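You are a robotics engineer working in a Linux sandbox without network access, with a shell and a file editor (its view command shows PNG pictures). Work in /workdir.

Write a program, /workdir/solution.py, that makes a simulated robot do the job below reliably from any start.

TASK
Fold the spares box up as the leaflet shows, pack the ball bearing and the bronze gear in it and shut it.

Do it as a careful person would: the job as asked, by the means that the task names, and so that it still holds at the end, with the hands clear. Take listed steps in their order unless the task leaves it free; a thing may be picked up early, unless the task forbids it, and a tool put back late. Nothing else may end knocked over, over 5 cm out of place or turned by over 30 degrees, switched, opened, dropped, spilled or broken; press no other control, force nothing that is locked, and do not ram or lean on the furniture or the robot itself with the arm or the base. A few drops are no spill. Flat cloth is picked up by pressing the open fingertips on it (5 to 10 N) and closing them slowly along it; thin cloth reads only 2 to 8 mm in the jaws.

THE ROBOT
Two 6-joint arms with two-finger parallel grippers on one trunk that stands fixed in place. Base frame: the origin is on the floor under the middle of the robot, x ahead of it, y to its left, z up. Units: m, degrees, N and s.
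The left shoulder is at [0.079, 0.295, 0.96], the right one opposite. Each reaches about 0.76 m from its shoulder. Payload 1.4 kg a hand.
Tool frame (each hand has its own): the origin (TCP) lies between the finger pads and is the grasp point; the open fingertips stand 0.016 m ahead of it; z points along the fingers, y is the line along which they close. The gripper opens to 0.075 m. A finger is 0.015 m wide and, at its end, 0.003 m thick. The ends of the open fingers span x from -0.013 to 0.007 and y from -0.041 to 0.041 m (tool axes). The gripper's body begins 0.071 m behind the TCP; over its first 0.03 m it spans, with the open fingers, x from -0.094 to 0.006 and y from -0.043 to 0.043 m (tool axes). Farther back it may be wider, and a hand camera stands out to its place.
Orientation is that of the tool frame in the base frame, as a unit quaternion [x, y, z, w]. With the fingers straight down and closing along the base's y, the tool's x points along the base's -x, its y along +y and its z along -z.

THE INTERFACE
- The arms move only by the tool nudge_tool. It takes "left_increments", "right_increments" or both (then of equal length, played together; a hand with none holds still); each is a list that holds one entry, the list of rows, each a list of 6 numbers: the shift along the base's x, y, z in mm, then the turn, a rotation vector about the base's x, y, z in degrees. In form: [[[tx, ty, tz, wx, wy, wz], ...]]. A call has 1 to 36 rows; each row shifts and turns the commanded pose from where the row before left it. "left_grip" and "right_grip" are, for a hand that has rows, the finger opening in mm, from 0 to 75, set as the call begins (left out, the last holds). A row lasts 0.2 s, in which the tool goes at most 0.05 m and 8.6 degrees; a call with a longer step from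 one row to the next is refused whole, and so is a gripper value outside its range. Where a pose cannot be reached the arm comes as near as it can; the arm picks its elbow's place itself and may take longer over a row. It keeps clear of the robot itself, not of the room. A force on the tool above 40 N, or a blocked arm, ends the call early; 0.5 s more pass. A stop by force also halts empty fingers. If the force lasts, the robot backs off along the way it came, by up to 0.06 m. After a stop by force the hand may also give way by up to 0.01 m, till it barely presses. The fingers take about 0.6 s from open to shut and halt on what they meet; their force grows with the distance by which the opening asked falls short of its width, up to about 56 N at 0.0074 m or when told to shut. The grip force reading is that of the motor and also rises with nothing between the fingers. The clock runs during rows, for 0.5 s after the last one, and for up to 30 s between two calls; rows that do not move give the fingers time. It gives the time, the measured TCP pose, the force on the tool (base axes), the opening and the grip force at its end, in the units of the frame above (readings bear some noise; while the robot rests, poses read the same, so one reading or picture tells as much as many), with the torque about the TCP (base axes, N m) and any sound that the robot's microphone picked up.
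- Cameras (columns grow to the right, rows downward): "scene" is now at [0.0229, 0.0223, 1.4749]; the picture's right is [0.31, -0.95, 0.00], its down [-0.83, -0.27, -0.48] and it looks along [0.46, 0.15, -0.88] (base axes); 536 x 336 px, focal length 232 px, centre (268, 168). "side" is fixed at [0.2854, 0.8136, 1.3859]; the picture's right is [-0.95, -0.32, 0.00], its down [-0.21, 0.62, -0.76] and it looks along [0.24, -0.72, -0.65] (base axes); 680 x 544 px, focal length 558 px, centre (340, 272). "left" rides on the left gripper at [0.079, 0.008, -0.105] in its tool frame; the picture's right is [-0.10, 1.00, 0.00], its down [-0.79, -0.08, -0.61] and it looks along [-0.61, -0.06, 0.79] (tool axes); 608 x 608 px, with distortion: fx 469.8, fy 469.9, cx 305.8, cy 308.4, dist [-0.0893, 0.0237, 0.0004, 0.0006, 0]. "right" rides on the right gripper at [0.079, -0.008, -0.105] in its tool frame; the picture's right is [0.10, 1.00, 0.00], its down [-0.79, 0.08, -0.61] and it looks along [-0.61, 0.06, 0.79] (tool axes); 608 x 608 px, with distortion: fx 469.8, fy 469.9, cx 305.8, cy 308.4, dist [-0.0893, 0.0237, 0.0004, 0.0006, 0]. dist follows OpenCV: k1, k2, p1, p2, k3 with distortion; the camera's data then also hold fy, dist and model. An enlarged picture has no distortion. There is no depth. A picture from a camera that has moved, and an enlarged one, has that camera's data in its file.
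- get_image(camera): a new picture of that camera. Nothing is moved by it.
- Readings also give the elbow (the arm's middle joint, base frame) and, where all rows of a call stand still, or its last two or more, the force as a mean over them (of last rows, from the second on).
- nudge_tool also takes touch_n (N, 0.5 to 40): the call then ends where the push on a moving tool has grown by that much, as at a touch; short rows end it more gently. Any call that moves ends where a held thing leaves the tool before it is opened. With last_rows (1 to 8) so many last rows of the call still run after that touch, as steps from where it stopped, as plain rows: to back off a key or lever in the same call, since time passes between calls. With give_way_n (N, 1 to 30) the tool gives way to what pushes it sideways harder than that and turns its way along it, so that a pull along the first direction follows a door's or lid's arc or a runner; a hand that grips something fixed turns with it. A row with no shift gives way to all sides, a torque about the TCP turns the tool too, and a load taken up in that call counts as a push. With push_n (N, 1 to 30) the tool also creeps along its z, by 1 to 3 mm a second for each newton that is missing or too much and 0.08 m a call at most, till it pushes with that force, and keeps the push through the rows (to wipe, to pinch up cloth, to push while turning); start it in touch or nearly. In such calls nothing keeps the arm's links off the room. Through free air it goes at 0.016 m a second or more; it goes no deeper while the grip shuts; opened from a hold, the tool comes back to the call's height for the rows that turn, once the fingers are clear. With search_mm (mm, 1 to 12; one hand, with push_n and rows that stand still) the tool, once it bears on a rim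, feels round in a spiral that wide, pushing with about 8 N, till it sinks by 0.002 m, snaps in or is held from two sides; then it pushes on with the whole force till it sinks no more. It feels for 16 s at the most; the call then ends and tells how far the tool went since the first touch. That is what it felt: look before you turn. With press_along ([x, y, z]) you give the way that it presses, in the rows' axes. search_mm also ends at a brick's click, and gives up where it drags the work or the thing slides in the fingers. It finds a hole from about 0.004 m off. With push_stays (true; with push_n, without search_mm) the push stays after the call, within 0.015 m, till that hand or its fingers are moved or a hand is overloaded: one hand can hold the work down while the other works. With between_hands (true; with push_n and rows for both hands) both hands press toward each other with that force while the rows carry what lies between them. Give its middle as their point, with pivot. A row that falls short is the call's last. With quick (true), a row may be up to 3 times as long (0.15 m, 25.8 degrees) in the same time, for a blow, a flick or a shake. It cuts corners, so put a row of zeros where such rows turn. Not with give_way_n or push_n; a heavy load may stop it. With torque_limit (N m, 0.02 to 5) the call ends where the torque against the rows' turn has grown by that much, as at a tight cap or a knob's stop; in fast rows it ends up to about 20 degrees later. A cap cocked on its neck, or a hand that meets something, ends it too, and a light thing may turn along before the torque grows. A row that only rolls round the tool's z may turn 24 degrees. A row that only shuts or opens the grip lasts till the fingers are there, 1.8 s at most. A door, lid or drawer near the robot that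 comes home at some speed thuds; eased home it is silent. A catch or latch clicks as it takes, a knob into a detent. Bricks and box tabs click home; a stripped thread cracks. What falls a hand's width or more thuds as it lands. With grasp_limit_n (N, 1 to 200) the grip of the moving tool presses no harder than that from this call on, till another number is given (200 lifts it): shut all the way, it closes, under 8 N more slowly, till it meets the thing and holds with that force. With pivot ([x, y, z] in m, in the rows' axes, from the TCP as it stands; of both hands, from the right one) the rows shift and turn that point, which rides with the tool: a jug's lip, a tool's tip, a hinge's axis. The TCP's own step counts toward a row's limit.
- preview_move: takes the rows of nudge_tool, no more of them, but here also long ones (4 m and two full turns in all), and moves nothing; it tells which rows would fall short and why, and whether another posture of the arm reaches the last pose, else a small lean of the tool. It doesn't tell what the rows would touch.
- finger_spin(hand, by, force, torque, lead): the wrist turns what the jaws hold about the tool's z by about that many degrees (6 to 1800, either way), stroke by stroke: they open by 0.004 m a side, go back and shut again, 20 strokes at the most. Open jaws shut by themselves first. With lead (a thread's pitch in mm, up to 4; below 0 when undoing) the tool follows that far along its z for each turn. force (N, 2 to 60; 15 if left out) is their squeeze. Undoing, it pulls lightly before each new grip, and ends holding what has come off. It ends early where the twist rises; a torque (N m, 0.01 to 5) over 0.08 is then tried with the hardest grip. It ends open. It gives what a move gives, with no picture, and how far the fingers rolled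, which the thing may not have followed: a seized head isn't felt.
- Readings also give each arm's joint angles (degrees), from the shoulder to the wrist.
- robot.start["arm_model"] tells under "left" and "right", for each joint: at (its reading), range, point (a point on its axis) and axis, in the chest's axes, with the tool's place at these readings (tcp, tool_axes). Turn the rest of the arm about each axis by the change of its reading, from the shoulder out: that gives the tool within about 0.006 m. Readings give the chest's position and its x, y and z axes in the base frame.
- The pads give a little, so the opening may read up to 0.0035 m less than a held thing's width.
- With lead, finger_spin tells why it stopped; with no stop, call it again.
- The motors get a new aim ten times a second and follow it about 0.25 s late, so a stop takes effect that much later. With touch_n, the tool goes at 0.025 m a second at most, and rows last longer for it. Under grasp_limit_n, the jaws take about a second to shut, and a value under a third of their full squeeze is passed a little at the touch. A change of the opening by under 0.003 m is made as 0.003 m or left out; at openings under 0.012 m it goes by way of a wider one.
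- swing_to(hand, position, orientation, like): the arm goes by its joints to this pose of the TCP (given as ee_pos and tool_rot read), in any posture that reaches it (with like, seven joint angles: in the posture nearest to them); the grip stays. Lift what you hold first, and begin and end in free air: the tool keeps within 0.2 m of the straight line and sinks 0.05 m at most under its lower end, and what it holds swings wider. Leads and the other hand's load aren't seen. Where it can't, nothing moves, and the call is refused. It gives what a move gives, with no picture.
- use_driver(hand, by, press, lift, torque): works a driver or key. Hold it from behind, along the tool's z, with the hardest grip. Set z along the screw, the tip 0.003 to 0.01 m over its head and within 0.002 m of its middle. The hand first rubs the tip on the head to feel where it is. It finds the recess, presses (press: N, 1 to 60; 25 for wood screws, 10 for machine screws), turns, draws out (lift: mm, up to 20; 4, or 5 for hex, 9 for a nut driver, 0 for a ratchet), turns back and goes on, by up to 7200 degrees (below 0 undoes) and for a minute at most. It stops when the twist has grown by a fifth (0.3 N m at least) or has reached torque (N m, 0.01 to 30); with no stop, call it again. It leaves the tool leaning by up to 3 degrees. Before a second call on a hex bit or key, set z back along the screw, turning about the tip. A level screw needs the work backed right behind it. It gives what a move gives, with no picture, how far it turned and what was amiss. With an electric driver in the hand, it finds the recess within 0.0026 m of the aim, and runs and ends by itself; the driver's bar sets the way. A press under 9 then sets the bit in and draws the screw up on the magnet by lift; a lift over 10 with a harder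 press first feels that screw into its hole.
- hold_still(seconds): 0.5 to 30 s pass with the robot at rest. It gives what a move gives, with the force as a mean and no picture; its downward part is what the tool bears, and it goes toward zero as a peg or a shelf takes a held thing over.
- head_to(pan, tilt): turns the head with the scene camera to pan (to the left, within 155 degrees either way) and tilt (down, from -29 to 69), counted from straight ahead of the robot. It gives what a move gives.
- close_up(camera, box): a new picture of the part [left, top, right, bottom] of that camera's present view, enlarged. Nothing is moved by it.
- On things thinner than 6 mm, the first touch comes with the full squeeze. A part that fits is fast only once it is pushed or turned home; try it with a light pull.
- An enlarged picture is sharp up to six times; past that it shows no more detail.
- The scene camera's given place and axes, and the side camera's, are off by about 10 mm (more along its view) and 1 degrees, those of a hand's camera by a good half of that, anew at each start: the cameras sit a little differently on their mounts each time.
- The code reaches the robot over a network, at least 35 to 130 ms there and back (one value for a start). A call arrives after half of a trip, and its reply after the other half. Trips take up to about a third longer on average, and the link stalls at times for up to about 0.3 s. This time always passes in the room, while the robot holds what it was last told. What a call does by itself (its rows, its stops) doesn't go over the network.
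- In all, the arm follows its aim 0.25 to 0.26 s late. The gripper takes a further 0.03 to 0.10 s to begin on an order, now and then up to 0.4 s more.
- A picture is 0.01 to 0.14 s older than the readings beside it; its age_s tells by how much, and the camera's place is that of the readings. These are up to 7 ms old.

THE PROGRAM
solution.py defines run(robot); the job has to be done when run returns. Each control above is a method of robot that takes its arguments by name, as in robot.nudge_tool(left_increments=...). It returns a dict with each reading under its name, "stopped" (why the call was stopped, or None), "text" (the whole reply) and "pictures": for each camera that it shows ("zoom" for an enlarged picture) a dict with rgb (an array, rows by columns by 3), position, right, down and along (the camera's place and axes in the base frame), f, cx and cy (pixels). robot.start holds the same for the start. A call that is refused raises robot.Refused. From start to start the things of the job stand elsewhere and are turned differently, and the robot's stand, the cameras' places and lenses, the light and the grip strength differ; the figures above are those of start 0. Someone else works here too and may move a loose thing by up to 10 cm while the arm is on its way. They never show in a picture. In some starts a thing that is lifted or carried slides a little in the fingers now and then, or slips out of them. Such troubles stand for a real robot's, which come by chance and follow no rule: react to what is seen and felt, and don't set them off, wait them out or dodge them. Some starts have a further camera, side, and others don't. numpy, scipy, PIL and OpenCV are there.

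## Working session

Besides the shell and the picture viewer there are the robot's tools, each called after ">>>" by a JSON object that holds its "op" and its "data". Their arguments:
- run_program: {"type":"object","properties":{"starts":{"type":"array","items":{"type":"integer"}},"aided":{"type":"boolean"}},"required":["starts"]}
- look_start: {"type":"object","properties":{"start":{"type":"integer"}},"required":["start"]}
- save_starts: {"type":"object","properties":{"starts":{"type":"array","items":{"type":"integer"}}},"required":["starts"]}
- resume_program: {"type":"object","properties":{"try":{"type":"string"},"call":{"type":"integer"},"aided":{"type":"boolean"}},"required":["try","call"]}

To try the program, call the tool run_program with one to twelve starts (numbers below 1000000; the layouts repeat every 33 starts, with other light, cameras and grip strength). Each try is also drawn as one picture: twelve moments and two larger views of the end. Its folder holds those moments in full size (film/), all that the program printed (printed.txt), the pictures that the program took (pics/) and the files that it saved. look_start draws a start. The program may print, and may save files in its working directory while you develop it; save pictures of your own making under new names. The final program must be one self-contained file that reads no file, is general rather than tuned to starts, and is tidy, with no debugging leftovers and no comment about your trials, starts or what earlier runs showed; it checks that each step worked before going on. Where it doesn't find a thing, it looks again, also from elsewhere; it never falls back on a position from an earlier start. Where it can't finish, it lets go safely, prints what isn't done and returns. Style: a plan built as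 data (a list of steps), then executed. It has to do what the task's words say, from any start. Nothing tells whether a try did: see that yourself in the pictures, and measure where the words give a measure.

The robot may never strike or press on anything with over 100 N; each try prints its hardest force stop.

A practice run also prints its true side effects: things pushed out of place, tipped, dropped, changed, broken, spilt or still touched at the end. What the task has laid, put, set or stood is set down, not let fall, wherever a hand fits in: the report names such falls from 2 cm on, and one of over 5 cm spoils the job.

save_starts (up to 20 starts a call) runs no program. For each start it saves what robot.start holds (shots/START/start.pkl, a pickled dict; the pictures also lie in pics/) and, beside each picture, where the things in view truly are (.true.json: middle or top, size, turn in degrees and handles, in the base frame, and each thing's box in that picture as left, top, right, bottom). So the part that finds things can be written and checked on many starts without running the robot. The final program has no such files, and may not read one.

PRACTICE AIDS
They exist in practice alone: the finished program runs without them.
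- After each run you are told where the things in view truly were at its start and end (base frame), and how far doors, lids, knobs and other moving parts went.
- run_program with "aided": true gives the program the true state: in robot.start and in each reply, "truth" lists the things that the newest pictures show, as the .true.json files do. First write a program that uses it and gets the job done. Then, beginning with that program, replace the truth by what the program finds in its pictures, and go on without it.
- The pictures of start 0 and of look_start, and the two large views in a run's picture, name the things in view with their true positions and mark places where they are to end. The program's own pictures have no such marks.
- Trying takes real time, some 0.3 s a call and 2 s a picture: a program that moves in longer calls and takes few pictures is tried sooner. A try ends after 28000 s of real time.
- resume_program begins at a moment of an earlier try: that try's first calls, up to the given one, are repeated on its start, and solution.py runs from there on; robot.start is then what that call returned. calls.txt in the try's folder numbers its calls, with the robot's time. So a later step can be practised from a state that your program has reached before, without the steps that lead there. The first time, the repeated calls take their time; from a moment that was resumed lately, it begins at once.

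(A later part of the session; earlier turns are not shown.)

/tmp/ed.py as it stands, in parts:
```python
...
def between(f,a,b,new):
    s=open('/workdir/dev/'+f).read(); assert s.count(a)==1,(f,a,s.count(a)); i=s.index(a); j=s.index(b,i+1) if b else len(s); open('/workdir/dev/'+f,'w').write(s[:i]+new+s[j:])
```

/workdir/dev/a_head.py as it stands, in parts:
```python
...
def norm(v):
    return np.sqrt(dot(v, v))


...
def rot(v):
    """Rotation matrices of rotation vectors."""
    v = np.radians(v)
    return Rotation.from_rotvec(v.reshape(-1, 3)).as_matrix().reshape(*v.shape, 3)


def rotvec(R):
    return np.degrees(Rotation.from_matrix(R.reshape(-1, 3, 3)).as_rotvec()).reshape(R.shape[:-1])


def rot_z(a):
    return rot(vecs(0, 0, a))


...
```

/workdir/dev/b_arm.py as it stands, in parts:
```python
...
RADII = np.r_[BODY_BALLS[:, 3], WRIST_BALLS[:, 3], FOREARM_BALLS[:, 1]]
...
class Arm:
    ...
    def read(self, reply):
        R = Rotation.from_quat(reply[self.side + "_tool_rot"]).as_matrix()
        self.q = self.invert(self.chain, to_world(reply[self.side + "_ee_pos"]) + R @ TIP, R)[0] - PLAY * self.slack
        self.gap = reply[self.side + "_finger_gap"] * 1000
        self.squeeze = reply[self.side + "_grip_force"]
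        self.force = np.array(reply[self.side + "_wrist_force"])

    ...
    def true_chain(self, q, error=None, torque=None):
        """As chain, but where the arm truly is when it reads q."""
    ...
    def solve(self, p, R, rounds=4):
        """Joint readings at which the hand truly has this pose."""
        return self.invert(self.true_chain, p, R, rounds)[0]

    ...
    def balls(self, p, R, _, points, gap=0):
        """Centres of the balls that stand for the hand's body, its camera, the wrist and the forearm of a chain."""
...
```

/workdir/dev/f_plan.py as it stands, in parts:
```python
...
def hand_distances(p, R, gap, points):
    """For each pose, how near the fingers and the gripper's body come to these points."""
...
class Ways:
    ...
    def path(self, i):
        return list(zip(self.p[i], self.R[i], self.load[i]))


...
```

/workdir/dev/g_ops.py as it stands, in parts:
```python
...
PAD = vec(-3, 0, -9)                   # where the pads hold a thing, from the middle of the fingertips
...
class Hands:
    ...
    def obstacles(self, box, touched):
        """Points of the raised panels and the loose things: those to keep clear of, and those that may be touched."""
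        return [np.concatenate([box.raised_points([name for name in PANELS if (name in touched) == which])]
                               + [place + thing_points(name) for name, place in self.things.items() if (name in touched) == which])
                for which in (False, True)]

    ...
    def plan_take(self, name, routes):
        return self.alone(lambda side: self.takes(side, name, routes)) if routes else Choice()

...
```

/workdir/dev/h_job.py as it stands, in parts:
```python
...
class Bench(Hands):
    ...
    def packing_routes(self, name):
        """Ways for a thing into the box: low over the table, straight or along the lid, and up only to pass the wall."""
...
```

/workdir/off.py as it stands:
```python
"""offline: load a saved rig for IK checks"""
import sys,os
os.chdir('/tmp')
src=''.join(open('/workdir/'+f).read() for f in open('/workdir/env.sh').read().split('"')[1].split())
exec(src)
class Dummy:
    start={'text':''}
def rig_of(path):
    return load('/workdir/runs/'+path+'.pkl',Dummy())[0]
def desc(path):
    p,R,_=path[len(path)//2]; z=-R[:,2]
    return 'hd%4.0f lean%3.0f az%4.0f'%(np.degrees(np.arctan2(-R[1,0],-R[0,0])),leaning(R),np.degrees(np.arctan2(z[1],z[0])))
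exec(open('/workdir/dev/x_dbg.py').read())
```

```bash
cd /workdir; for s in 78 35 51 40; do echo "--- $s"; grep -E "^     f[01]|> roll|STOPPED|heard" runs/095_start$s/log.txt | sed -n '/> roll/,$p' | head -$([ $s = 35 ] && echo 34 || echo 22) | sed 's/ BW.*//; s/  */ /g' | cut -c1-170; done
```

```text
--- 78
 599 1285 w1534 > roll 1.02 L hd 22 lean 17 az 93 | hd -76 lean 24 az -60
 f0608 s L p[ -7.5 -179.6 9.6] e[-0.4 0.1 1.1] r[-0. -0. 0.] F[-2. -3. 5.] g0.0 s41 FW 0 TOP 12 IW -1
 f0610 s L p[ -8.4 -179.6 3. ] e[-1.3 0.1 -0.5] r[-0. 0. -0.] F[ 1. 2. -5.] g0.0 s41 FW 0 TOP 12 IW -1
 f0613 f L p[ -5.9 -159.5 33.1] e[0.5 2.6 2.4] r[ 0. -0. 0.] F[-0. 2. 2.] g0.0 s41 FW 8 TOP 25 IW 7
 f0615 f L p[ -5.4 -150.8 45.3] e[0.2 0.4 0.2] r[ 0. -0. -0.] F[-0. 2. 1.] g0.0 s41 FW 13 TOP 31 IW 10
 f0617 f L p[ -5.3 -133.5 59.1] e[-0.8 -0.6 -0.4] r[0. 0. 0.] F[ 1. 2. -2.] g0.0 s41 FW 19 TOP 44 IW 12
 f0619 f L p[ -5.2 -117.6 66.3] e[-2.1 0.6 0.8] r[0. 0. 0.] F[ 1. 2. -3.] g19.7 s0 FW 32 TOP 61 IW 12
 f0621 f L p[ -5.6 -106.3 64.1] e[ 0.7 0.4 -1.1] r[-0. -0. -0.] F[ 1. 4. -3.] g41.7 s0 FW 45 TOP 71 IW 11
 f0623 f L p[ -5.8 -83.3 62.4] e[ 0.8 2.5 -0.3] r[1. 0. 0.] F[ 1. 3. -3.] g41.7 s0 FW 65 TOP 71 IW 9
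 f0625 f L p[ -6.7 -68.9 53.4] e[3.3 9.4 2.2] r[ 2. -1. -1.] F[-0. 4. -5.] g41.9 s0 FW 76 TOP 77 IW 9
 f0627 f L p[ -7.7 -62.7 51.4] e[2.3 4. 8.2] r[ 1. -1. -0.] F[ -0. 2. -11.] g37.8 s0 FW 86 TOP 73 IW 8
 f0629 f L p[ -8. -60. 48.9] e[ 2. 2.3 11.5] r[ 1. -1. 0.] F[ -0. 2. -18.] g34.9 s0 FW 91 TOP 74 IW 8
 f0631 f L p[ -8. -60.9 47. ] e[ 2. 1.2 17.1] r[ 1. -1. 0.] F[ 1. 3. -22.] g31.9 s1 FW 91 TOP 78 IW 8
 f0633 f L p[ -7.7 -62.3 45.6] e[ 2.3 1.8 22.6] r[ 1. -1. 0.] F[ 2. 3. -26.] g28.1 s1 FW 91 TOP 81 IW 9
 f0635 f L p[ -7.3 -63.4 44.6] e[ 2.7 1.6 27.9] r[ 1. -2. 0.] F[ 2. 4. -29.] g25.5 s2 FW 91 TOP 82 IW 9
 f0637 f L p[ -6.6 -63.7 42.7] e[ 3.4 1.3 31.2] r[ 1. -2. 0.] F[ 3. 4. -29.] g25.5 s2 FW 91 TOP 83 IW 9
 f0640 f L p[ -6.6 -64.2 41.1] e[ 3.4 0.8 29.7] r[ 0. -2. 0.] F[ 3. 5. -35.] g25.5 s2 FW 91 TOP 84 IW 9
 f0643 f L p[ -4.7 -65.5 39.4] e[ 5.3 -0.5 28. ] r[ 0. -3. 0.] F[ 4. 6. -39.] g25.5 s1 FW 91 TOP 84 IW 9
 f0645 f L p[ -6.8 -66.3 46.4] e[ 3.2 2.3 35.1] r[ 1. -2. 0.] F[ 1. 3. -15.] g19.0 s3 FW 91 TOP 86 IW 6
 f0647 f L p[ -5.8 -70.4 45.6] e[ 4.2 3.7 34.5] r[ 2. -2. 0.] F[ 0. 3. -17.] g9.1 s6 FW 91 TOP 93 IW 4
 f0649 f L p[ -5.8 -70.4 45.6] e[ 4.2 3.7 34.5] r[ 2. -2. 0.] F[ 0. 3. -17.] g9.1 s6 FW 91 TOP 93 IW 3
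 f0659 s L p[ -9.7 -67.4 56.1] e[0.3 0.5 1.1] r[-0. 0. 0.] F[ 1. 1. -9.] g0.0 s44 FW 72 TOP 83 IW 5
--- 35
 480 1077 w1328 > roll 1.02 L hd 23 lean 17 az 93 | hd -60 lean 24 az -60
 f0486 s L p[ -5.8 -179.5 9. ] e[-0.9 -1.1 0.5] r[0. 0. 0.] F[ 2. 4. -9.] g0.0 s40 FW 0 TOP 9 IW 5
 f0488 s L p[ -6. -178.3 3.7] e[-1.1 0. 0.2] r[0. 0. 0.] F[ 1. 3. -7.] g0.0 s40 FW 0 TOP 9 IW 5
 f0491 f L p[ -7. -162.3 31.2] e[-0.6 -0.1 0.8] r[-0. 0. 0.] F[0. 2. 2.] g0.0 s40 FW 8 TOP 18 IW 12
 f0493 f L p[ -6.9 -150.3 46.3] e[-1.2 1. 1.3] r[ 1. 0. -0.] F[ 0. 2. -0.] g0.0 s40 FW 13 TOP 26 IW 18
 f0495 f L p[ -6.5 -134.4 58.1] e[-2. -1.3 -1.3] r[-0. 1. 0.] F[ 1. 2. -1.] g0.0 s40 FW 21 TOP 36 IW 20
 f0497 f L p[ -6.6 -115.9 66.7] e[-3.5 2.5 1.4] r[0. 0. 0.] F[ 2. 3. -5.] g19.8 s0 FW 36 TOP 51 IW 21
 f0499 f L p[ -6.5 -105.9 65.8] e[-0.1 1. 0.7] r[-0. 0. 0.] F[ 2. 4. -3.] g41.8 s0 FW 50 TOP 57 IW 20
 f0501 f L p[ -6.8 -82.4 63.1] e[-0.2 3.6 0.3] r[ 0. 0. -0.] F[ 1. 4. -4.] g41.8 s0 FW 70 TOP 58 IW 18
 f0503 f L p[ -7.1 -69.1 53.3] e[2.9 9.2 2.1] r[ 2. -1. -0.] F[ 1. 4. -6.] g41.8 s0 FW 79 TOP 66 IW 18
 f0505 f L p[ -7.2 -62.9 51.2] e[2.8 3.9 7.9] r[ 2. -1. -0.] F[ 0. 2. -12.] g37.8 s0 FW 88 TOP 63 IW 17
 f0507 f L p[ -7.5 -61.3 48.2] e[ 2.5 1. 10.9] r[ 1. -1. -0.] F[ 1. 2. -18.] g34.7 s0 FW 91 TOP 66 IW 17
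 f0509 f L p[ -7.8 -62. 46. ] e[ 2.2 0.1 16. ] r[ 0. -1. 0.] F[ 1. 3. -24.] g32.0 s2 FW 91 TOP 71 IW 18
 f0511 f L p[ -8.1 -63.3 44.2] e[ 1.9 0.8 21.2] r[ 0. -1. 0.] F[ 1. 4. -27.] g28.4 s2 FW 91 TOP 75 IW 18
 f0513 f L p[ -7.9 -64.6 43.6] e[ 2.1 0.4 26.9] r[ 1. -2. 0.] F[ 2. 5. -31.] g26.1 s4 FW 91 TOP 77 IW 17
 f0515 f L p[ -7.5 -64.6 41.9] e[ 2.5 0.4 30.4] r[ 1. -2. 0.] F[ 3. 5. -32.] g26.1 s3 FW 91 TOP 78 IW 17
 f0518 f L p[ -5.7 -66.5 38.5] e[ 4.3 -1.5 27. ] r[-0. -3. 0.] F[ 3. 6. -37.] g26.1 s3 FW 91 TOP 78 IW 17
 f0521 f L p[ -5.5 -66.6 37.7] e[ 4.5 -1.6 26.3] r[-0. -2. 0.] F[ 3. 8. -43.] g26.1 s3 FW 91 TOP 78 IW 17
 f0523 f L p[ -8.1 -67.3 45.3] e[ 1.9 1.2 33.9] r[ 1. -1. 0.] F[ 0. 4. -15.] g20.0 s4 FW 91 TOP 82 IW 15
 f0525 f L p[ -7.3 -71.3 44.6] e[ 2.7 2.8 33.5] r[ 2. -1. -0.] F[ 0. 5. -20.] g9.4 s9 FW 91 TOP 90 IW 11
 f0527 f L p[ -7.2 -71.2 44.6] e[ 2.8 2.9 33.5] r[ 2. -1. -0.] F[ 0. 4. -20.] g9.4 s8 FW 91 TOP 90 IW 11
 f0538 s L p[-10.7 -67.4 56.4] e[-0.7 1.4 1.3] r[ 0. 0. -0.] F[-2. 0. -3.] g0.0 s40 FW 75 TOP 77 IW 11
 544 1163 w1459 > roll 1.17 L hd 24 lean 7 az 114 | hd -44 lean 24 az -60
 f0550 s L p[ -0.8 -119.6 74.2] e[-0.9 0.2 1.3] r[ 0. -0. -0.] F[ 1. 4. -9.] g42.5 s0 FW 52 TOP 54 IW 9
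 f0552 s L p[ -0.8 -119.4 68.2] e[-0.9 0.4 0.3] r[ 0. -0. -0.] F[ 1. 3. -9.] g42.5 s0 FW 52 TOP 54 IW 9
 f0555 f L p[ -4.4 -77.6 55.5] e[-4.1 9.7 5.1] r[2. 1. 0.] F[ 0. 2. -5.] g42.5 s0 FW 70 TOP 76 IW 11
 f0557 f L p[ -4.4 -68.2 51.5] e[-4.2 4.9 7.8] r[ 1. 0. -0.] F[ 1. 6. -9.] g42.5 s0 FW 80 TOP 72 IW 12
 f0559 f L p[ -4.2 -69.3 52.9] e[-4.2 8.9 1.7] r[2. 1. 0.] F[ 0. -0. -0.] g42.5 s0 FW 79 TOP 72 IW 12
 f0561 f L p[ -4.2 -62.2 50.6] e[-4.2 4.6 7.3] r[ 1. -0. -0.] F[ 1. 4. -15.] g38.3 s0 FW 89 TOP 66 IW 11
 f0563 f L p[ -4.4 -61.9 47.4] e[-4.4 0.4 10.1] r[0. 0. 0.] F[ 2. 5. -21.] g35.3 s0 FW 90 TOP 71 IW 12
 f0565 f L p[ -4.1 -62.8 45.2] e[-4.1 -0.7 15.3] r[0. 1. 0.] F[ 2. 5. -25.] g32.4 s1 FW 91 TOP 75 IW 12
 f0567 f L p[ -4.4 -64.2 43.6] e[-4.4 -0.2 20.6] r[0. 0. 0.] F[ 2. 6. -30.] g28.6 s2 FW 91 TOP 79 IW 13
 f0569 f L p[ -3.4 -66.4 40. ] e[-3.4 -1.4 23.4] r[ 0. -0. 0.] F[ 2. 6. -33.] g26.3 s4 FW 91 TOP 80 IW 14
 f0571 f L p[ -3.5 -66.5 38.9] e[-3.5 -1.5 27.4] r[ 0. -0. 0.] F[ 2. 6. -34.] g26.3 s2 FW 91 TOP 81 IW 14
--- 51
 544 1168 w1398 > roll 1.17 L hd 24 lean 16 az 114 | hd -44 lean 24 az -60
 f0551 s L p[ -0.3 -179.6 7.4] e[-0.2 -0.1 -0.5] r[-0. 0. 0.] F[ 1. 3. -8.] g0.0 s38 FW 0 TOP 12 IW 1
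 f0553 s L p[ 0.1 -179.8 3.8] e[ 0.2 -0.4 0.8] r[ 0. -0. 0.] F[ 1. 4. -9.] g0.0 s38 FW 0 TOP 12 IW 1
 f0556 f L p[ -4.1 -158.3 31.9] e[-4.8 3.5 1.8] r[ 0. 1. -0.] F[0. 1. 3.] g0.0 s37 FW 9 TOP 24 IW 8
 f0558 f L p[ -3.9 -147.2 46.4] e[-5.1 3.7 1.6] r[1. 1. 0.] F[1. 1. 1.] g0.0 s38 FW 16 TOP 31 IW 12
 f0560 f L p[ -3.7 -133. 59.4] e[-5.6 -0.3 0.3] r[-0. 1. 0.] F[ 2. 2. -1.] g0.0 s38 FW 26 TOP 35 IW 14
 f0562 f L p[ -0.8 -118.8 65.4] e[-3.3 -0.9 0.5] r[-0. 0. 0.] F[ 2. 3. -4.] g19.8 s0 FW 38 TOP 50 IW 14
 f0564 f L p[ 8.2 -108.8 63.4] e[ 7.8 -2.4 -1.2] r[-1. -2. -0.] F[ 1. 4. -4.] g41.5 s0 FW 63 TOP 45 IW 10
 f0566 f L p[ 7.4 -83.4 61.8] e[ 7.5 2.2 -0.3] r[ 1. -2. -0.] F[ 0. 4. -4.] g41.8 s0 FW 87 TOP 40 IW 8
 f0568 f L p[ 6.7 -73.8 52.3] e[6.7 4.5 1.1] r[ 1. -1. -1.] F[ 0. 5. -9.] g41.8 s0 FW 91 TOP 56 IW 11
 f0570 f L p[ 4.4 -68.3 40.7] e[ 4.4 -1.5 -2.6] r[-0. -1. -0.] F[-1. 1. -7.] g37.8 s0 FW 91 TOP 88 IW 12
 f0572 f L p[ -0.4 -62.9 33.6] e[-0.4 -0.6 -3.7] r[-0. 0. -0.] F[-1. -1. -7.] g34.7 s0 FW 91 TOP 98 IW 15
 f0574 f L p[ -0.7 -63.3 30. ] e[-0.7 -1.2 0. ] r[ 0. -0. 0.] F[-1. -1. -8.] g31.9 s1 FW 91 TOP 98 IW 26
 f0576 f L p[ -2.4 -65.4 21.2] e[-2.4 -1.3 -1.8] r[-1. 0. 0.] F[-1. -1. -8.] g27.6 s1 FW 91 TOP 98 IW 46
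 f0578 f L p[ -2.7 -66.9 13.4] e[-2.7 -1.8 -3.3] r[-1. 1. 0.] F[-0. -2. -6.] g25.7 s1 FW 90 TOP 98 IW 56
 f0580 f L p[ -3. -66.7 11.6] e[-3. -1.7 0.1] r[-0. 0. 0.] F[ 0. -1. -6.] g26.0 s2 FW 90 TOP 98 IW 57
 f0582 f L p[ -2.6 -68.7 12.3] e[-2.6 -0.2 1. ] r[0. 0. 0.] F[-0. 0. -2.] g20.1 s12 FW 88 TOP 87 IW 76
 f0584 f L p[ -2.1 -73.6 13.1] e[-2.1 0.5 1.9] r[ 0. 0. -0.] F[ 0. 0. -3.] g9.3 s13 FW 90 TOP 70 IW 110
 f0586 f L p[ -1.7 -73.4 13.1] e[-1.7 0.7 1.9] r[ 0. 0. -0.] F[ 0. 1. -4.] g9.3 s12 FW 90 TOP 71 IW 110
 ## heard: click, click
 f0591 s L p[ -0.2 -69.9 54.3] e[-0.2 1.1 -0.2] r[ 0. -0. -0.] F[ 1. 1. -1.] g0.0 s39 FW 89 TOP 82 IW 97
--- 40
 549 1246 w1511 > roll 1.01 L hd 22 lean 17 az 93 | hd -76 lean 24 az -60
 f0555 s L p[ -7.3 -178. 9.9] e[-0.5 1.3 1.4] r[ 0. 0. -0.] F[ 2. 3. -7.] g0.0 s40 FW 0 TOP 3 IW 14
 f0557 s L p[ -7.5 -178.3 4. ] e[-0.7 1. 0.5] r[0. 0. 0.] F[ 1. 2. -5.] g0.0 s40 FW 0 TOP 3 IW 14
 f0560 f L p[ -7.6 -158.9 32.3] e[-1.1 2.9 1.3] r[0. 0. 0.] F[-0. 1. 3.] g0.0 s40 FW 9 TOP 11 IW 24
 f0562 f L p[ -7.3 -147.9 46.7] e[-1.6 3. 1.2] r[ 1. 0. -0.] F[0. 1. 1.] g0.0 s40 FW 15 TOP 15 IW 30
 f0564 f L p[ -6.9 -134.5 59.6] e[-2.4 -2. -0.2] r[-0. 1. 0.] F[ 1. 2. -2.] g0.0 s39 FW 25 TOP 17 IW 34
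 f0566 f L p[ -6.4 -118.2 68.4] e[-3.3 -0.4 2.8] r[0. 0. 0.] F[ 2. 3. -5.] g19.8 s0 FW 39 TOP 24 IW 42
 f0568 f L p[ -1.5 -107.4 63.9] e[ 4.9 -1.2 -1.2] r[-0. -1. -0.] F[ 1. 4. -3.] g41.6 s0 FW 70 TOP 17 IW 30
 f0570 f L p[ -1.9 -83.3 61.8] e[ 4.7 2.1 -0.8] r[ 0. -1. -1.] F[ 0. 4. -4.] g41.6 s0 FW 91 TOP 16 IW 28
 f0572 f L p[ -2.6 -75.7 53.2] e[7.4 2.5 2.1] r[ 0. -1. -1.] F[-1. 5. -7.] g41.6 s0 FW 91 TOP 30 IW 39
 f0574 f L p[-10.6 -62.4 41. ] e[-0.6 4.3 -2.2] r[ 1. 1. -0.] F[-1. 1. -7.] g37.7 s0 FW 91 TOP 61 IW 38
 f0576 f L p[-11.8 -62.4 33.3] e[-1.8 -0.1 -4. ] r[-0. 1. 0.] F[-1. -1. -7.] g34.8 s1 FW 91 TOP 64 IW 55
 f0578 f L p[-15.5 -64.4 22.7] e[-5.5 -2.3 -7.2] r[-1. 1. 0.] F[ 0. -1. -6.] g32.0 s1 FW 87 TOP 82 IW 56
 f0580 f L p[-15.3 -65.6 18.2] e[-5.3 -1.6 -4.8] r[-1. 1. 0.] F[ 0. -1. -5.] g29.4 s1 FW 88 TOP 88 IW 59
 f0582 f L p[-14.6 -69.4 14.1] e[-4.6 -4.3 -2.6] r[-1. 1. 0.] F[ 1. -1. -5.] g25.7 s1 FW 88 TOP 92 IW 66
 f0584 f L p[-12.5 -66.9 11.9] e[-2.5 -1.9 0.4] r[-0. 1. 0.] F[ 1. -1. -3.] g25.7 s0 FW 88 TOP 92 IW 64
 f0586 f L p[-13.3 -67.8 12.2] e[-3.3 0.7 0.9] r[-0. 1. 0.] F[-0. 1. -1.] g20.0 s15 FW 88 TOP 87 IW 76
 f0588 f L p[-13.2 -73.1 13.1] e[-3.2 1. 2. ] r[0. 1. 0.] F[ 0. 0. -2.] g9.1 s27 FW 90 TOP 70 IW 110
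 f0590 f L p[-13. -73.1 13. ] e[-3. 1. 1.9] r[1. 1. 0.] F[ 0. 0. -1.] g9.1 s26 FW 90 TOP 70 IW 110
 f0596 s L p[ -9.6 -69.6 54.5] e[ 0.4 1. -0.5] r[ 0. 0. -0.] F[ 1. -0. -2.] g0.0 s42 FW 55 TOP 50 IW 65
 631 1401 w1729 > roll 1.11 L hd 22 lean 13 az 85 | hd -60 lean 24 az -60
 f0638 s L p[ 0.3 -84. 56.8] e[0.3 0.5 0.5] r[ 0. -0. -0.] F[ 1. 3. -6.] g74.6 s0 FW 51 TOP 51 IW 64
```

```bash
cd /workdir; for s in 5 49; do echo "--- $s"; grep -E "^     f[01]|> fold [RL]W|> fold FLAP|> lift|> shut|STOPPED|heard" runs/094_start$s/log.txt | sed -n '/> fold [RL]W/,$p' | sed 's/FW [0-9]* //; s/TOP [0-9]* //; s/IW [0-9]* //;  s/  */ /g' | cut -c1-150 | head -$([ $s = 5 ] && echo 30 || echo 90); done
```

```text
--- 5
 765 1720 w2054 > fold RW 22 1.02 L hd 28 lean 24 az 90 | hd -30 lean 0 az-180
 f0776 s L p[118.8 201.2 3.6] e[-0.1 -1.4 0.5] r[-0. 0. 0.] F[ 1. 0. -1.] g0.0 s41 BW -0 LID 0 FLAP 0 RW 15 LW 0
 f0778 f L p[111.5 201.5 12.5] e[ 3.3 -1.1 0.4] r[-0. 0. -0.] F[-4. -3. -2.] g0.0 s41 BW -0 LID 0 FLAP 0 RW 26 LW 0
 f0780 f L p[103.9 202.2 22.8] e[ 3.4 -0.4 2.8] r[-1. 0. 0.] F[-7. -3. -2.] g0.0 s41 BW -0 LID -0 FLAP 0 RW 44 LW 1
 f0782 f L p[ 93.5 202. 29.9] e[ 2.7 -0.6 4.8] r[-1. -0. 0.] F[-7. -4. -6.] g0.0 s41 BW -0 LID 0 FLAP 0 RW 64 LW 1
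 f0784 f L p[ 74.5 200.1 27.5] e[-5.5 -2.5 0.5] r[-0. 0. -0.] F[-6. -2. -5.] g0.0 s42 BW -0 LID 0 FLAP 0 RW 99 LW 1
 f0786 f L p[ 72.8 204. 25.8] e[ 1.6 0.9 -3.6] r[ 0. -1. 0.] F[-6. -2. -6.] g0.0 s41 BW -0 LID 0 FLAP 0 RW 104 LW 1
 f0788 f L p[ 60.1 204.3 25.5] e[-1.2 1.1 -2.7] r[ 1. -0. 0.] F[-5. -1. -6.] g0.0 s41 BW -0 LID 0 FLAP 0 RW 129 LW 1
 f0790 f L p[ 55.3 204.1 20.4] e[ 2.9 1. -2.6] r[ 0. -1. -0.] F[-4. -2. -7.] g0.0 s41 BW -0 LID 0 FLAP 0 RW 144 LW 1
 f0792 f L p[ 50.6 203.9 10. ] e[ 4.6 0.9 -4.6] r[ 1. -1. 1.] F[-4. -3. -9.] g0.0 s40 BW -0 LID 0 FLAP 0 RW 166 LW 1
 855 1896 w2287 > fold LW 22 1.02 R hd -44 lean 24 az-120 | hd -59 lean 12 az 90
 f0865 s R p[-118.4 217.3 3.2] e[ 0. -0.2 0.6] r[-0. 0. 0.] F[ 4. 4. -9.] g0.0 s42 BW -0 LID 0 FLAP 0 RW 99 LW 36
 f0867 f R p[-95.9 219.8 19. ] e[11.8 2.3 7.4] r[ 1. -3. -0.] F[-1. -4. 8.] g0.0 s42 BW -0 LID 0 FLAP 0 RW 99 LW 45
 f0869 f R p[-87.3 219.5 26.3] e[12.8 2. 6.8] r[ 1. -3. -0.] F[-1. -5. 10.] g0.0 s42 BW -0 LID 0 FLAP 0 RW 99 LW 62
 f0871 f R p[-88.2 219.4 26.9] e[2.3 1.6 2.3] r[ 0. -1. -0.] F[ 0. -2. 4.] g0.0 s41 BW -0 LID 0 FLAP 0 RW 99 LW 62
 f0873 f R p[-87.6 218.7 26.8] e[-8. 0.9 0.3] r[0. 2. 0.] F[ 3. -1. 1.] g0.0 s42 BW -0 LID 0 FLAP 0 RW 99 LW 62
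 f0875 f R p[-70.4 218.2 30.6] e[-0.9 4.8 3.6] r[1. 0. 1.] F[ 4. -1. -2.] g0.0 s42 BW -0 LID 0 FLAP 0 RW 99 LW 91
 f0877 f R p[-67.8 215.2 21.2] e[-7.1 4. -4.4] r[1. 1. 1.] F[ 3. -3. -1.] g0.0 s42 BW -0 LID 0 FLAP 0 RW 99 LW 99
 f0879 f R p[-68.1 212.1 13.6] e[-15.5 1.5 -7.4] r[-0. 3. 1.] F[ 3. -4. -1.] g0.0 s42 BW -0 LID 0 FLAP 0 RW 99 LW 102
 f0881 f R p[-70.2 206.5 -0.5] e[-23.2 -4. -14.2] r[-1. 5. 1.] F[ 4. -3. -2.] g0.0 s42 BW -0 LID 0 FLAP 0 RW 99 LW 108
 888 1971 w2403 > fold LW 22 1.02 R hd -46 lean 24 az-150 | hd -59 lean 12 az 60
 f0896 s R p[-100.4 214.9 19. ] e[0.3 0.3 0.2] r[ 0. -0. -0.] F[ 1. 1. -2.] g0.0 s42 BW -0 LID 0 FLAP 0 RW 99 LW 64
 f0898 f R p[-86.7 215.5 24.9] e[-1.5 1.6 0.6] r[0. 0. 0.] F[-0. -0. -0.] g0.0 s42 BW -0 LID 0 FLAP 0 RW 99 LW 65
 f0900 f R p[-74.8 214.5 28.4] e[0.3 2.1 1.1] r[ 0. -0. 0.] F[ 1. -1. 0.] g0.0 s42 BW -0 LID 0 FLAP 0 RW 99 LW 84
 f0902 f R p[-66.8 213.7 27.9] e[-0.1 3.2 0.1] r[ 1. -0. 0.] F[ 1. -1. 1.] g0.0 s42 BW -0 LID 0 FLAP 0 RW 99 LW 98
 f0904 f R p[-64.2 207.9 20.9] e[-5.9 -1.4 -4.4] r[-0. 1. 0.] F[ 2. -2. 1.] g0.0 s42 BW -0 LID 0 FLAP 0 RW 99 LW 107
 f0906 f R p[-56.7 207.6 16.9] e[-5.6 -0. -3.1] r[-0. 1. 0.] F[ 4. -1. -3.] g0.0 s42 BW -0 LID 0 FLAP 0 RW 99 LW 129
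 f0908 f R p[-50.7 207.1 9.9] e[-4.3 1.9 -2.7] r[0. 1. 0.] F[ 3. -1. -3.] g0.0 s42 BW -0 LID 0 FLAP 0 RW 99 LW 153
 ## STOPPED stopped in row 2 (right hand): the held thing left the tool; the commanded pose is now the measured one
 981 2161 w2636 > fold FLAP 1 0.94 L hd 28 lean 24 az 90 | hd -60 lean 0 az-180
--- 49
 715 1655 w2015 > fold RW 22 1.02 R hd -28 lean 24 az -90 | hd 45 lean 0 az-180
 f0724 s R p[118.5 207.2 2.8] e[-0.7 -0.3 -0.3] r[ 0. -0. -0.] F[ 0. 2. -3.] g0.0 s40 BW -0 LID 0 FLAP 0 RW 11 LW 0
 f0726 f R p[110.5 207.8 12.5] e[1.8 0.3 0.4] r[ 0. -0. -0.] F[-4. 2. -0.] g0.0 s40 BW -0 LID 0 FLAP 0 RW 24 LW 0
 f0728 f R p[103.6 207.7 22.1] e[2.5 0.2 1.9] r[ 1. -0. -0.] F[-6. 2. 0.] g0.0 s40 BW -0 LID 0 FLAP 0 RW 41 LW 0
 f0730 f R p[ 93.9 207.7 30. ] e[2.6 0.1 4.8] r[ 0. -0. -0.] F[-6. 2. -3.] g0.0 s40 BW -0 LID 0 FLAP 0 RW 61 LW 0
 f0732 f R p[ 72.9 208.6 29. ] e[-7.5 1. 2. ] r[-0. 1. 0.] F[-5. 1. -2.] g0.0 s40 BW -0 LID 0 FLAP 0 RW 98 LW 0
 f0734 f R p[ 71.8 206.1 24.6] e[ 0.3 -0.8 -4.8] r[-0. -0. 0.] F[-5. 1. -4.] g0.0 s40 BW -0 LID 0 FLAP 0 RW 102 LW 0
 f0736 f R p[ 68.9 205.4 24.1] e[ 7.4 -1.3 -4.1] r[-0. -1. -0.] F[-5. 1. -5.] g0.0 s39 BW -0 LID 0 FLAP 0 RW 109 LW 0
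 f0738 f R p[ 56.8 206.2 19.9] e[ 4.3 -0.5 -3.2] r[-0. -1. -0.] F[-5. 1. -4.] g0.0 s40 BW -0 LID 0 FLAP 0 RW 139 LW 0
 f0740 f R p[ 52. 206.3 11.7] e[ 5.9 -0.5 -2.9] r[-0. -2. -1.] F[-5. 1. -5.] g0.0 s40 BW -0 LID 0 FLAP 0 RW 160 LW 0
 783 1794 w2205 > fold LW 22 0.92 L hd 58 lean 24 az 90 | hd 59 lean 12 az -90
 f0790 s L p[-118.7 184.8 4.7] e[0.1 0. 1.1] r[-0. -0. -0.] F[ 2. -4. -7.] g0.0 s39 BW -0 LID 0 FLAP 0 RW 94 LW 25
 f0792 f L p[-103.6 183.8 15.8] e[ 4.7 -1. 3.1] r[ 0. -1. -0.] F[3. 4. 5.] g0.0 s40 BW -0 LID 0 FLAP 0 RW 94 LW 39
 f0794 f L p[-97.1 184.2 22.3] e[ 3.5 -0.5 1.6] r[-0. -1. 0.] F[3. 4. 6.] g0.0 s39 BW -0 LID 0 FLAP 0 RW 94 LW 52
 f0796 f L p[-94.5 183.8 24.7] e[-3.4 0.1 -1. ] r[-0. 0. -0.] F[3. 2. 4.] g0.0 s40 BW -0 LID 0 FLAP 0 RW 94 LW 59
 f0798 f L p[-91.5 184.1 26.4] e[-11.3 0.9 -1. ] r[-0. 2. -0.] F[5. 1. 1.] g0.0 s39 BW -0 LID 0 FLAP 0 RW 94 LW 64
 f0800 f L p[-67. 185. 30.1] e[ 2. -6.2 2.1] r[-1. -0. -1.] F[4. 2. 1.] g0.0 s39 BW -0 LID 0 FLAP 0 RW 94 LW 104
 f0802 f L p[-58.5 192. 26.7] e[ 2.6 -4. 0.8] r[-1. -0. 0.] F[ 3. 3. -0.] g0.0 s40 BW -0 LID 0 FLAP 0 RW 94 LW 124
 f0804 f L p[-53.2 194.1 23.1] e[ 0.8 -3.7 2. ] r[-1. -0. -0.] F[ 2. 4. -1.] g0.0 s39 BW -0 LID 0 FLAP 0 RW 94 LW 139
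 f0806 f L p[-48.2 195.6 13.8] e[ 0.7 -2.8 -0.3] r[-0. -0. -0.] F[ 2. 4. -2.] g0.0 s39 BW -0 LID 0 FLAP 0 RW 94 LW 161
 868 1970 w2442 > fold FLAP 1 1.18 L hd 59 lean 12 az 120 | hd -0 lean 0 az-180
 f0877 s L p[ -0.3 309.4 2.3] e[-0.8 -0.3 0.2] r[-0. 0. -0.] F[ 1. 1. -1.] g0.0 s39 BW -0 LID 0 FLAP 38 RW 94 LW 96
 f0879 f L p[ 3.2 293.7 14.7] e[ 2.7 -5.6 4. ] r[-1. -1. -0.] F[-1. -2. 3.] g0.0 s39 BW -0 LID 0 FLAP 50 RW 94 LW 96
 f0881 f L p[ 3.2 280.8 22.2] e[ 2.7 -12.6 5.2] r[-2. -1. -1.] F[-1. -2. 5.] g0.0 s39 BW -0 LID 0 FLAP 73 RW 94 LW 96
 f0883 f L p[ 3.1 280.1 25.4] e[ 2.5 -6. 4. ] r[-2. -0. -0.] F[-0. -2. 1.] g0.0 s39 BW -0 LID 0 FLAP 74 RW 94 LW 96
 f0885 f L p[ 2.7 275.8 26.5] e[ 2.1 -2.1 2.7] r[-1. -0. 0.] F[-0. -2. -0.] g0.0 s39 BW -0 LID 0 FLAP 81 RW 94 LW 96
 f0887 f L p[ 2.6 273.3 26.5] e[2. 3. 1.3] r[ 0. -0. 0.] F[-0. -3. -3.] g0.0 s38 BW -0 LID 0 FLAP 85 RW 94 LW 96
 f0889 f L p[ 1.5 269.5 25.5] e[ 0.7 6.4 -1.4] r[ 2. -0. 0.] F[-0. -3. -2.] g0.0 s39 BW -0 LID 0 FLAP 93 RW 94 LW 96
 908 2069 w2665 > lift_lid 0.65 L hd -11 lean 32 az 163 | hd -45 lean 0 az-180
 f0920 s L p[ 0.4 276.3 17.5] e[0.4 0.5 3.4] r[-0. -0. -0.] F[ 8. -6. -10.] g39.5 s0 LID -0 FLAP 52 LW 96
 f0922 g L p[ 6.4 272.5 11.9] e[ 6.4 -3.4 -2.2] r[-0. -2. -1.] F[ 4. -3. -8.] g2.2 s52 LID -0 FLAP 48 LW 96
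 f0930 g L p[ 2.2 232.5 120.9] e[ 2.2 -3.7 -0.6] r[ 0. -1. -0.] F[ 1. -0. -4.] g30.0 s0 BW 35 LID 0 FLAP 44 LW 96
 988 2252 w2942 > shut 0.40 L hd 48 lean 16 az 128 | hd -13 lean 20 az-103
 f0999 s L p[-23.2 225.1 66.1] e[ 0.3 -0.7 -1. ] r[ 0. -0. -0.] F[ 1. -1. 1.] g0.0 s40 BW 34 LID 0 FLAP 44 RW 94 LW 96
 f1001 f L p[-24.9 160.4 118.9] e[-1.4 -3. 1.3] r[-0. -0. -1.] F[ 2. -3. 1.] g0.0 s39 BW 56 LID 3 FLAP 44 RW 94 LW 96
 f1003 f L p[-24.8 121. 110.2] e[-1.5 -3. 3.7] r[-1. -0. -1.] F[ 2. -3. -2.] g0.0 s40 BW 68 LID 4 FLAP 44 RW 94 LW 96
 f1005 f L p[-21.4 92.1 96. ] e[ 1.9 -2.8 2.8] r[-1. -0. -0.] F[ 0. -2. -2.] g0.0 s40 BW 82 LID 5 FLAP 44 RW 94 LW 96
 f1007 f L p[-23.7 77.6 82.1] e[-0.4 1.8 -3.1] r[0. 0. 0.] F[ 0. -2. -4.] g0.0 s39 BW 91 LID 8 FLAP 44 RW 94 LW 96
 f1009 f L p[-23. 55.8 86.9] e[ 0.1 -4.8 -1.2] r[-0. -0. -0.] F[ 0. -2. -4.] g0.0 s40 BW 91 LID 33 FLAP 44 RW 94 LW 96
 f1011 f L p[-22.7 49.2 81.7] e[-0.1 12.1 -7.5] r[2. 1. 1.] F[ 0. -3. -5.] g0.0 s39 BW 91 LID 44 RW 94 LW 96
 f1013 f L p[-23.9 26.2 83.2] e[-1.6 10.1 -6.2] r[3. 0. 1.] F[ 0. -3. -3.] g0.0 s40 BW 91 LID 57 FLAP 44 RW 94 LW 96
 f1015 f L p[-22. 16.5 85.8] e[ 0.3 17.3 -2.7] r[3. 1. 1.] F[ 1. -5. -5.] g0.0 s40 BW 91 LID 58 FLAP 44 RW 94 LW 96
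 f1017 f L p[-22.1 15.9 85.6] e[ 0.2 16.8 -2.9] r[3. 1. 1.] F[ 1. -6. -6.] g0.0 s39 BW 91 LID 58 FLAP 44 RW 94 LW 96
 f1024 f R p[ -5.7 -62.4 88.2] e[-0.2 -1.2 -1.5] r[-0. 0. 0.] F[ 0. 1. -3.] g40.9 s0 BW 91 LID 74 FLAP 39 RW 94 LW 96
 f1027 s L p[-24.4 93.8 2.4] e[-0.6 0.9 -0.9] r[0. 0. 0.] F[ 1. -1. -3.] g0.0 s40 BW 91 LID 74 FLAP 40 RW 94 LW 96
 f1030 f R p[ -6.1 -53. 83.6] e[-0.6 -3.5 -1.2] r[-1. 0. 0.] F[-0. 4. -4.] g41.2 s1 BW 86 LID 79 FLAP 58 LW 96
 f1037 f R p[ -7. -43.2 55.2] e[-1.5 0.6 -2.5] r[-0. 0. -0.] F[1. 4. 0.] g41.2 s2 BW 87 LID 87 FLAP 101 RW 93 LW 95
 f1040 f R p[ -7.5 -68.8 66.5] e[-2. 0.2 1.6] r[0. 0. 0.] F[ 0. -1. 2.] g40.9 s0 BW 87 LID 87 FLAP 90 LW 95
 f1043 f R p[ -3.1 -73.8 35.1] e[ 2.4 -2.2 -4.6] r[-1. -1. -0.] F[-0. -0. -7.] g41.2 s1 BW 88 LID 95 FLAP 84 LW 95
```

```bash
cd /workdir; cat > /tmp/a.py <<'E'
exec(open('/workdir/off.py').read())
for f,name in (('095_start51/k0861','ball bearing'),('095_start35/k1086','bronze gear'),('095_start40/k1103','ball bearing'),('095_start78/k1061','ball bearing')):
    B,_=rig_of(f); B.rig.robot=None; t=time.time()
    c=B.plan_take(name,B.packing_routes(name)); print(f,c.score,c.side,desc(c.path),'%.1fs'%(time.time()-t),B.box.centre,B.box.yaw)
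    arm=B.rig.arms[c.side]; pts=B.obstacles(B.box,[name])[0]
    for (p0,R0,_),(p1,R1,_) in zip(c.path[2:-3],c.path[3:-2]):
        o=[]
        for t in np.linspace(0,1,7):
            p=p0+t*(p1-p0); R=rot(t*rotvec(R1@R0.T))@R0; q=arm.solve(p[None],R[None]); P,RR,ax,pp=arm.true_chain(q); balls=arm.balls(P,RR,ax,pp)
            a,b=hand_distances(P,RR,53,pts); r=cKDTree(pts).query(balls[0,10:])[0]-RADII[10:]
            foot=p+R@PAD; th=np.where(pts[:,2]>p[2]-8,norm((pts-foot)[:,:2]),99).min()-27
            o.append('f%.0f b%.0f r%.0f t%.0f'%(a[0],b[0],r.min(),th))
        print('  ',((p0-B.box.centre)@rot_z(B.box.yaw)).round(),' | '.join(o))
E
python3 /tmp/a.py; grep -n "def raised_points" -B2 -A12 dev/e_box.py;  grep -n "def points" -A8 dev/e_box.py; grep -n "def panel_points" -A14 dev/e_box.py
```

```text
095_start51/k0861 0.9975884858394731 right hd -15 lean 20 az 165 0.2s [413.2 -30.6   0. ] 167.10000000000002
   [-35. 402.  31.] f12 b99 r141 t72 | f12 b93 r124 t72 | f12 b73 r104 t72 | f12 b55 r85 t72 | f11 b38 r66 t67 | f12 b20 r48 t58 | f12 b22 r29 t53
   [-128.  290.   31.] f12 b22 r29 t53 | f12 b19 r-8 t31 | f12 b17 r24 t29 | f12 b16 r33 t29 | f12 b18 r53 t26 | f12 b26 r75 t25 | f12 b38 r88 t24
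   [-128.   40.   31.] f12 b38 r88 t24 | f12 b38 r93 t24 | f12 b40 r98 t24 | f12 b41 r103 t24 | f12 b42 r108 t24 | f12 b44 r113 t72 | f12 b46 r118 t72
   [-128.   40.   65.] f12 b46 r118 t72 | f12 b53 r114 t67 | f12 b59 r106 t67 | f12 b66 r104 t72 | f12 b65 r107 t72 | f12 b66 r116 t72 | f12 b71 r125 t72
095_start35/k1086 0.8125392423499199 right hd  -0 lean 30 az-180 0.2s [455.4  64.    0. ] 164.49999999999997
   [-140.  430.   32.] f12 b156 r182 t72 | f12 b132 r160 t72 | f12 b109 r138 t72 | f12 b86 r117 t72 | f12 b63 r97 t72 | f12 b40 r79 t67 | f10 b17 r62 t48
   [-130.  289.   32.] f10 b17 r62 t48 | f5 b0 r20 t30 | f4 b0 r-9 t29 | f12 b10 r16 t29 | f12 b19 r37 t29 | f12 b31 r54 t25 | f12 b32 r59 t24
   [-130.   39.   32.] f12 b32 r59 t24 | f12 b36 r64 t24 | f12 b40 r69 t24 | f12 b45 r74 t24 | f12 b49 r79 t72 | f12 b54 r84 t72 | f12 b58 r90 t72
   [-130.   39.   66.] f12 b58 r90 t72 | f12 b49 r85 t72 | f12 b52 r84 t72 | f12 b58 r83 t72 | f12 b57 r81 t72 | f12 b58 r82 t72 | f12 b57 r86 t72
095_start40/k1103 1.1492675934235255 right hd   0 lean  0 az-180 0.4s [418.8  34.3   0. ] 192.39999999999995
   [146. 396.  29.] f12 b84 r146 t72 | f12 b84 r130 t72 | f12 b82 r114 t72 | f12 b67 r98 t72 | f12 b50 r83 t72 | f12 b34 r68 t69 | f9 b18 r54 t54
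   [131. 290.  29.] f9 b18 r54 t54 | f-7 b-22 r32 t32 | f-6 b-24 r32 t29 | f-7 b-25 r42 t29 | f-8 b-9 r62 t26 | f-0 b7 r84 t25 | f12 b28 r107 t24
   [131.  39.  29.] f12 b28 r107 t24 | f12 b28 r111 t24 | f12 b28 r115 t24 | f12 b30 r119 t24 | f12 b33 r123 t24 | f12 b35 r127 t69 | f12 b38 r132 t70
   [131.  39.  63.] f12 b38 r132 t70 | f12 b43 r133 t67 | f12 b47 r137 t67 | f12 b52 r142 t71 | f12 b60 r142 t72 | f12 b60 r140 t72 | f12 b51 r140 t72
095_start78/k1061 0.7864532467088887 right hd -15 lean 20 az 165 0.3s [474.4 104.    0. ] 192.7
   [245. 471.  31.] f12 b96 r172 t72 | f12 b102 r168 t72 | f12 b107 r168 t72 | f12 b111 r157 t72 | f12 b105 r121 t72 | f12 b72 r90 t72 | f12 b37 r67 t54
   [128. 290.  31.] f12 b37 r67 t54 | f1 b9 r61 t32 | f-6 b-0 r70 t29 | f3 b4 r77 t29 | f12 b14 r95 t26 | f12 b26 r115 t25 | f12 b39 r135 t24
   [128.  40.  31.] f12 b39 r135 t24 | f12 b44 r140 t24 | f12 b48 r145 t24 | f12 b52 r149 t24 | f12 b56 r153 t24 | f12 b60 r157 t70 | f12 b64 r161 t72
   [128.  40.  65.] f12 b64 r161 t72 | f12 b64 r158 t69 | f12 b64 r156 t69 | f12 b64 r146 t72 | f12 b66 r138 t72 | f12 b68 r130 t72 | f12 b69 r125 t72
69-        return np.concatenate([np.zeros((0, 3))] + [SURFACES[name] @ self.frames[name][0].T + self.frames[name][1] for name in names])
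70-
71:    def raised_points(self, names):
72-        points = self.points(names)
73-        return points[points[:, 2] > 2 * CARD]
74-
75-    def edge_height(self, name):
76-        origin, axes = self.panel(name)
77-        return (origin + axes @ vec(span(name), 0, -CARD / 2))[2]
78-
79-    def toward(self, other, share, turned_share=None):
80-        """The box part of the way to where another lies, and to how it is folded."""
81-        turn = wrap(other.yaw - self.yaw) * (share if turned_share is None else turned_share)
82-        return Box(self.centre + share * (other.centre - self.centre), self.yaw + turn,
83-                   {name: angle + share * (other.angles[name] - angle) for name, angle in self.angles.items()})
67:    def points(self, names=PANELS):
68-        """Points all over these panels."""
69-        return np.concatenate([np.zeros((0, 3))] + [SURFACES[name] @ self.frames[name][0].T + self.frames[name][1] for name in names])
70-
71-    def raised_points(self, names):
72-        points = self.points(names)
73-        return points[points[:, 2] > 2 * CARD]
74-
75-    def edge_height(self, name):
```

```bash
cd /workdir; python3 - <<'E'
exec(open('/workdir/ed.py').read())
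# roll
between('g_ops.py','TURNING = (','# Stages of the lid','''TURNING = ((30, 44, 48, 22, (2, 2.5)), (25, 35, 48, 22, (2, 3.5)), (8, 34, 42, 19, (3, 5)), (1.5, 32, 36, 12, (2, 7)),
           (0, 28, 32, 7, (1, 8)), (0, 22, 28, 4, (0.5, 8)), (0, 16, 26, 3, (0, 8)), (0, 11, 26, 2, (0, 7)),
           (0, 11, 19, 2, (0, 2)), (0, 11, 7.8, 2, (0, 2)))
''')
E
grep -n "TURNING" dev/*.py; cat ed.py; sed -n 8,20p dev/g_ops.py
```

```text
dev/g_ops.py:13:TURNING = ((30, 44, 48, 22, (2, 2.5)), (25, 35, 48, 22, (2, 3.5)), (8, 34, 42, 19, (3, 5)), (1.5, 32, 36, 12, (2, 7)),
dev/g_ops.py:460:        """The stages of RAISING and TURNING that are still ahead. A wall that has sprung back curled is pushed upright
dev/g_ops.py:466:            return [], [*righting, (0, 40, 55, 30, (4, 0)), (0, 40, 37, 30, (4, 1)), (0, 37, 34, 20, (3, 3)), *TURNING[2:]]
dev/g_ops.py:468:        return [((angles[0], top + angles[1], inner + 1.4 * angles[2]), *rest) for angles, *rest in RAISING if angles[0] > wall + 6], TURNING
def sub(f,a,b,n=1):
    s=open('/workdir/dev/'+f).read(); assert s.count(a)>=1,(f,a); assert n!=1 or s.count(a)==1,(f,a,s.count(a)); open('/workdir/dev/'+f,'w').write(s.replace(a,b))
def between(f,a,b,new):
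    s=open('/workdir/dev/'+f).read(); assert s.count(a)==1,(f,a,s.count(a)); i=s.index(a); j=s.index(b,i+1) if b else len(s); open('/workdir/dev/'+f,'w').write(s[:i]+new+s[j:])
# edge; the jaws' opening; the hand's outward lean; the force inward and downward.
RAISING = (((9, 10, 9), 9, 0, 22, (2.8, -1)), ((21, 11, 10), 12, 0, 20, (2.8, -0.5)), ((36, 12, 11), 15, 0, 17, (2.3, 0)),
           ((54, 12, 11), 19, 20, 15, (2.2, 0)), ((74, 10, 10), 23, 42, 17, (1.8, 0.3)), ((90, 12, 11), 24, 42, 19, (2.2, 1.3)))
# Stages of turning the inner wall down: the outer fingertip, out from the front wall and up; the jaws' opening, lean and
# force. The jaws shut only when they are down near the tabs.
TURNING = ((30, 44, 48, 22, (2, 2.5)), (25, 35, 48, 22, (2, 3.5)), (8, 34, 42, 19, (3, 5)), (1.5, 32, 36, 12, (2, 7)),
           (0, 28, 32, 7, (1, 8)), (0, 22, 28, 4, (0.5, 8)), (0, 16, 26, 3, (0, 8)), (0, 11, 26, 2, (0, 7)),
           (0, 11, 19, 2, (0, 2)), (0, 11, 7.8, 2, (0, 2)))
# Stages of the lid's way: the back wall's angle, the lid's, and how far from the lid's crease the finger pushes.
SHUTTING = ((48, 4, 100), (62, 8, 70), (77, 10, 48), (90, 12, 38), (90, 30, 44), (90, 48, 58), (90, 58, 74), (90, 64, 88))
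WALL_HEIGHT = 49.5
TUCK_GAP = 41                          # opening of the jaws that straddle the crease of the lid's flap
PAD = vec(-3, 0, -9)                   # where the pads hold a thing, from the middle of the fingertips
```

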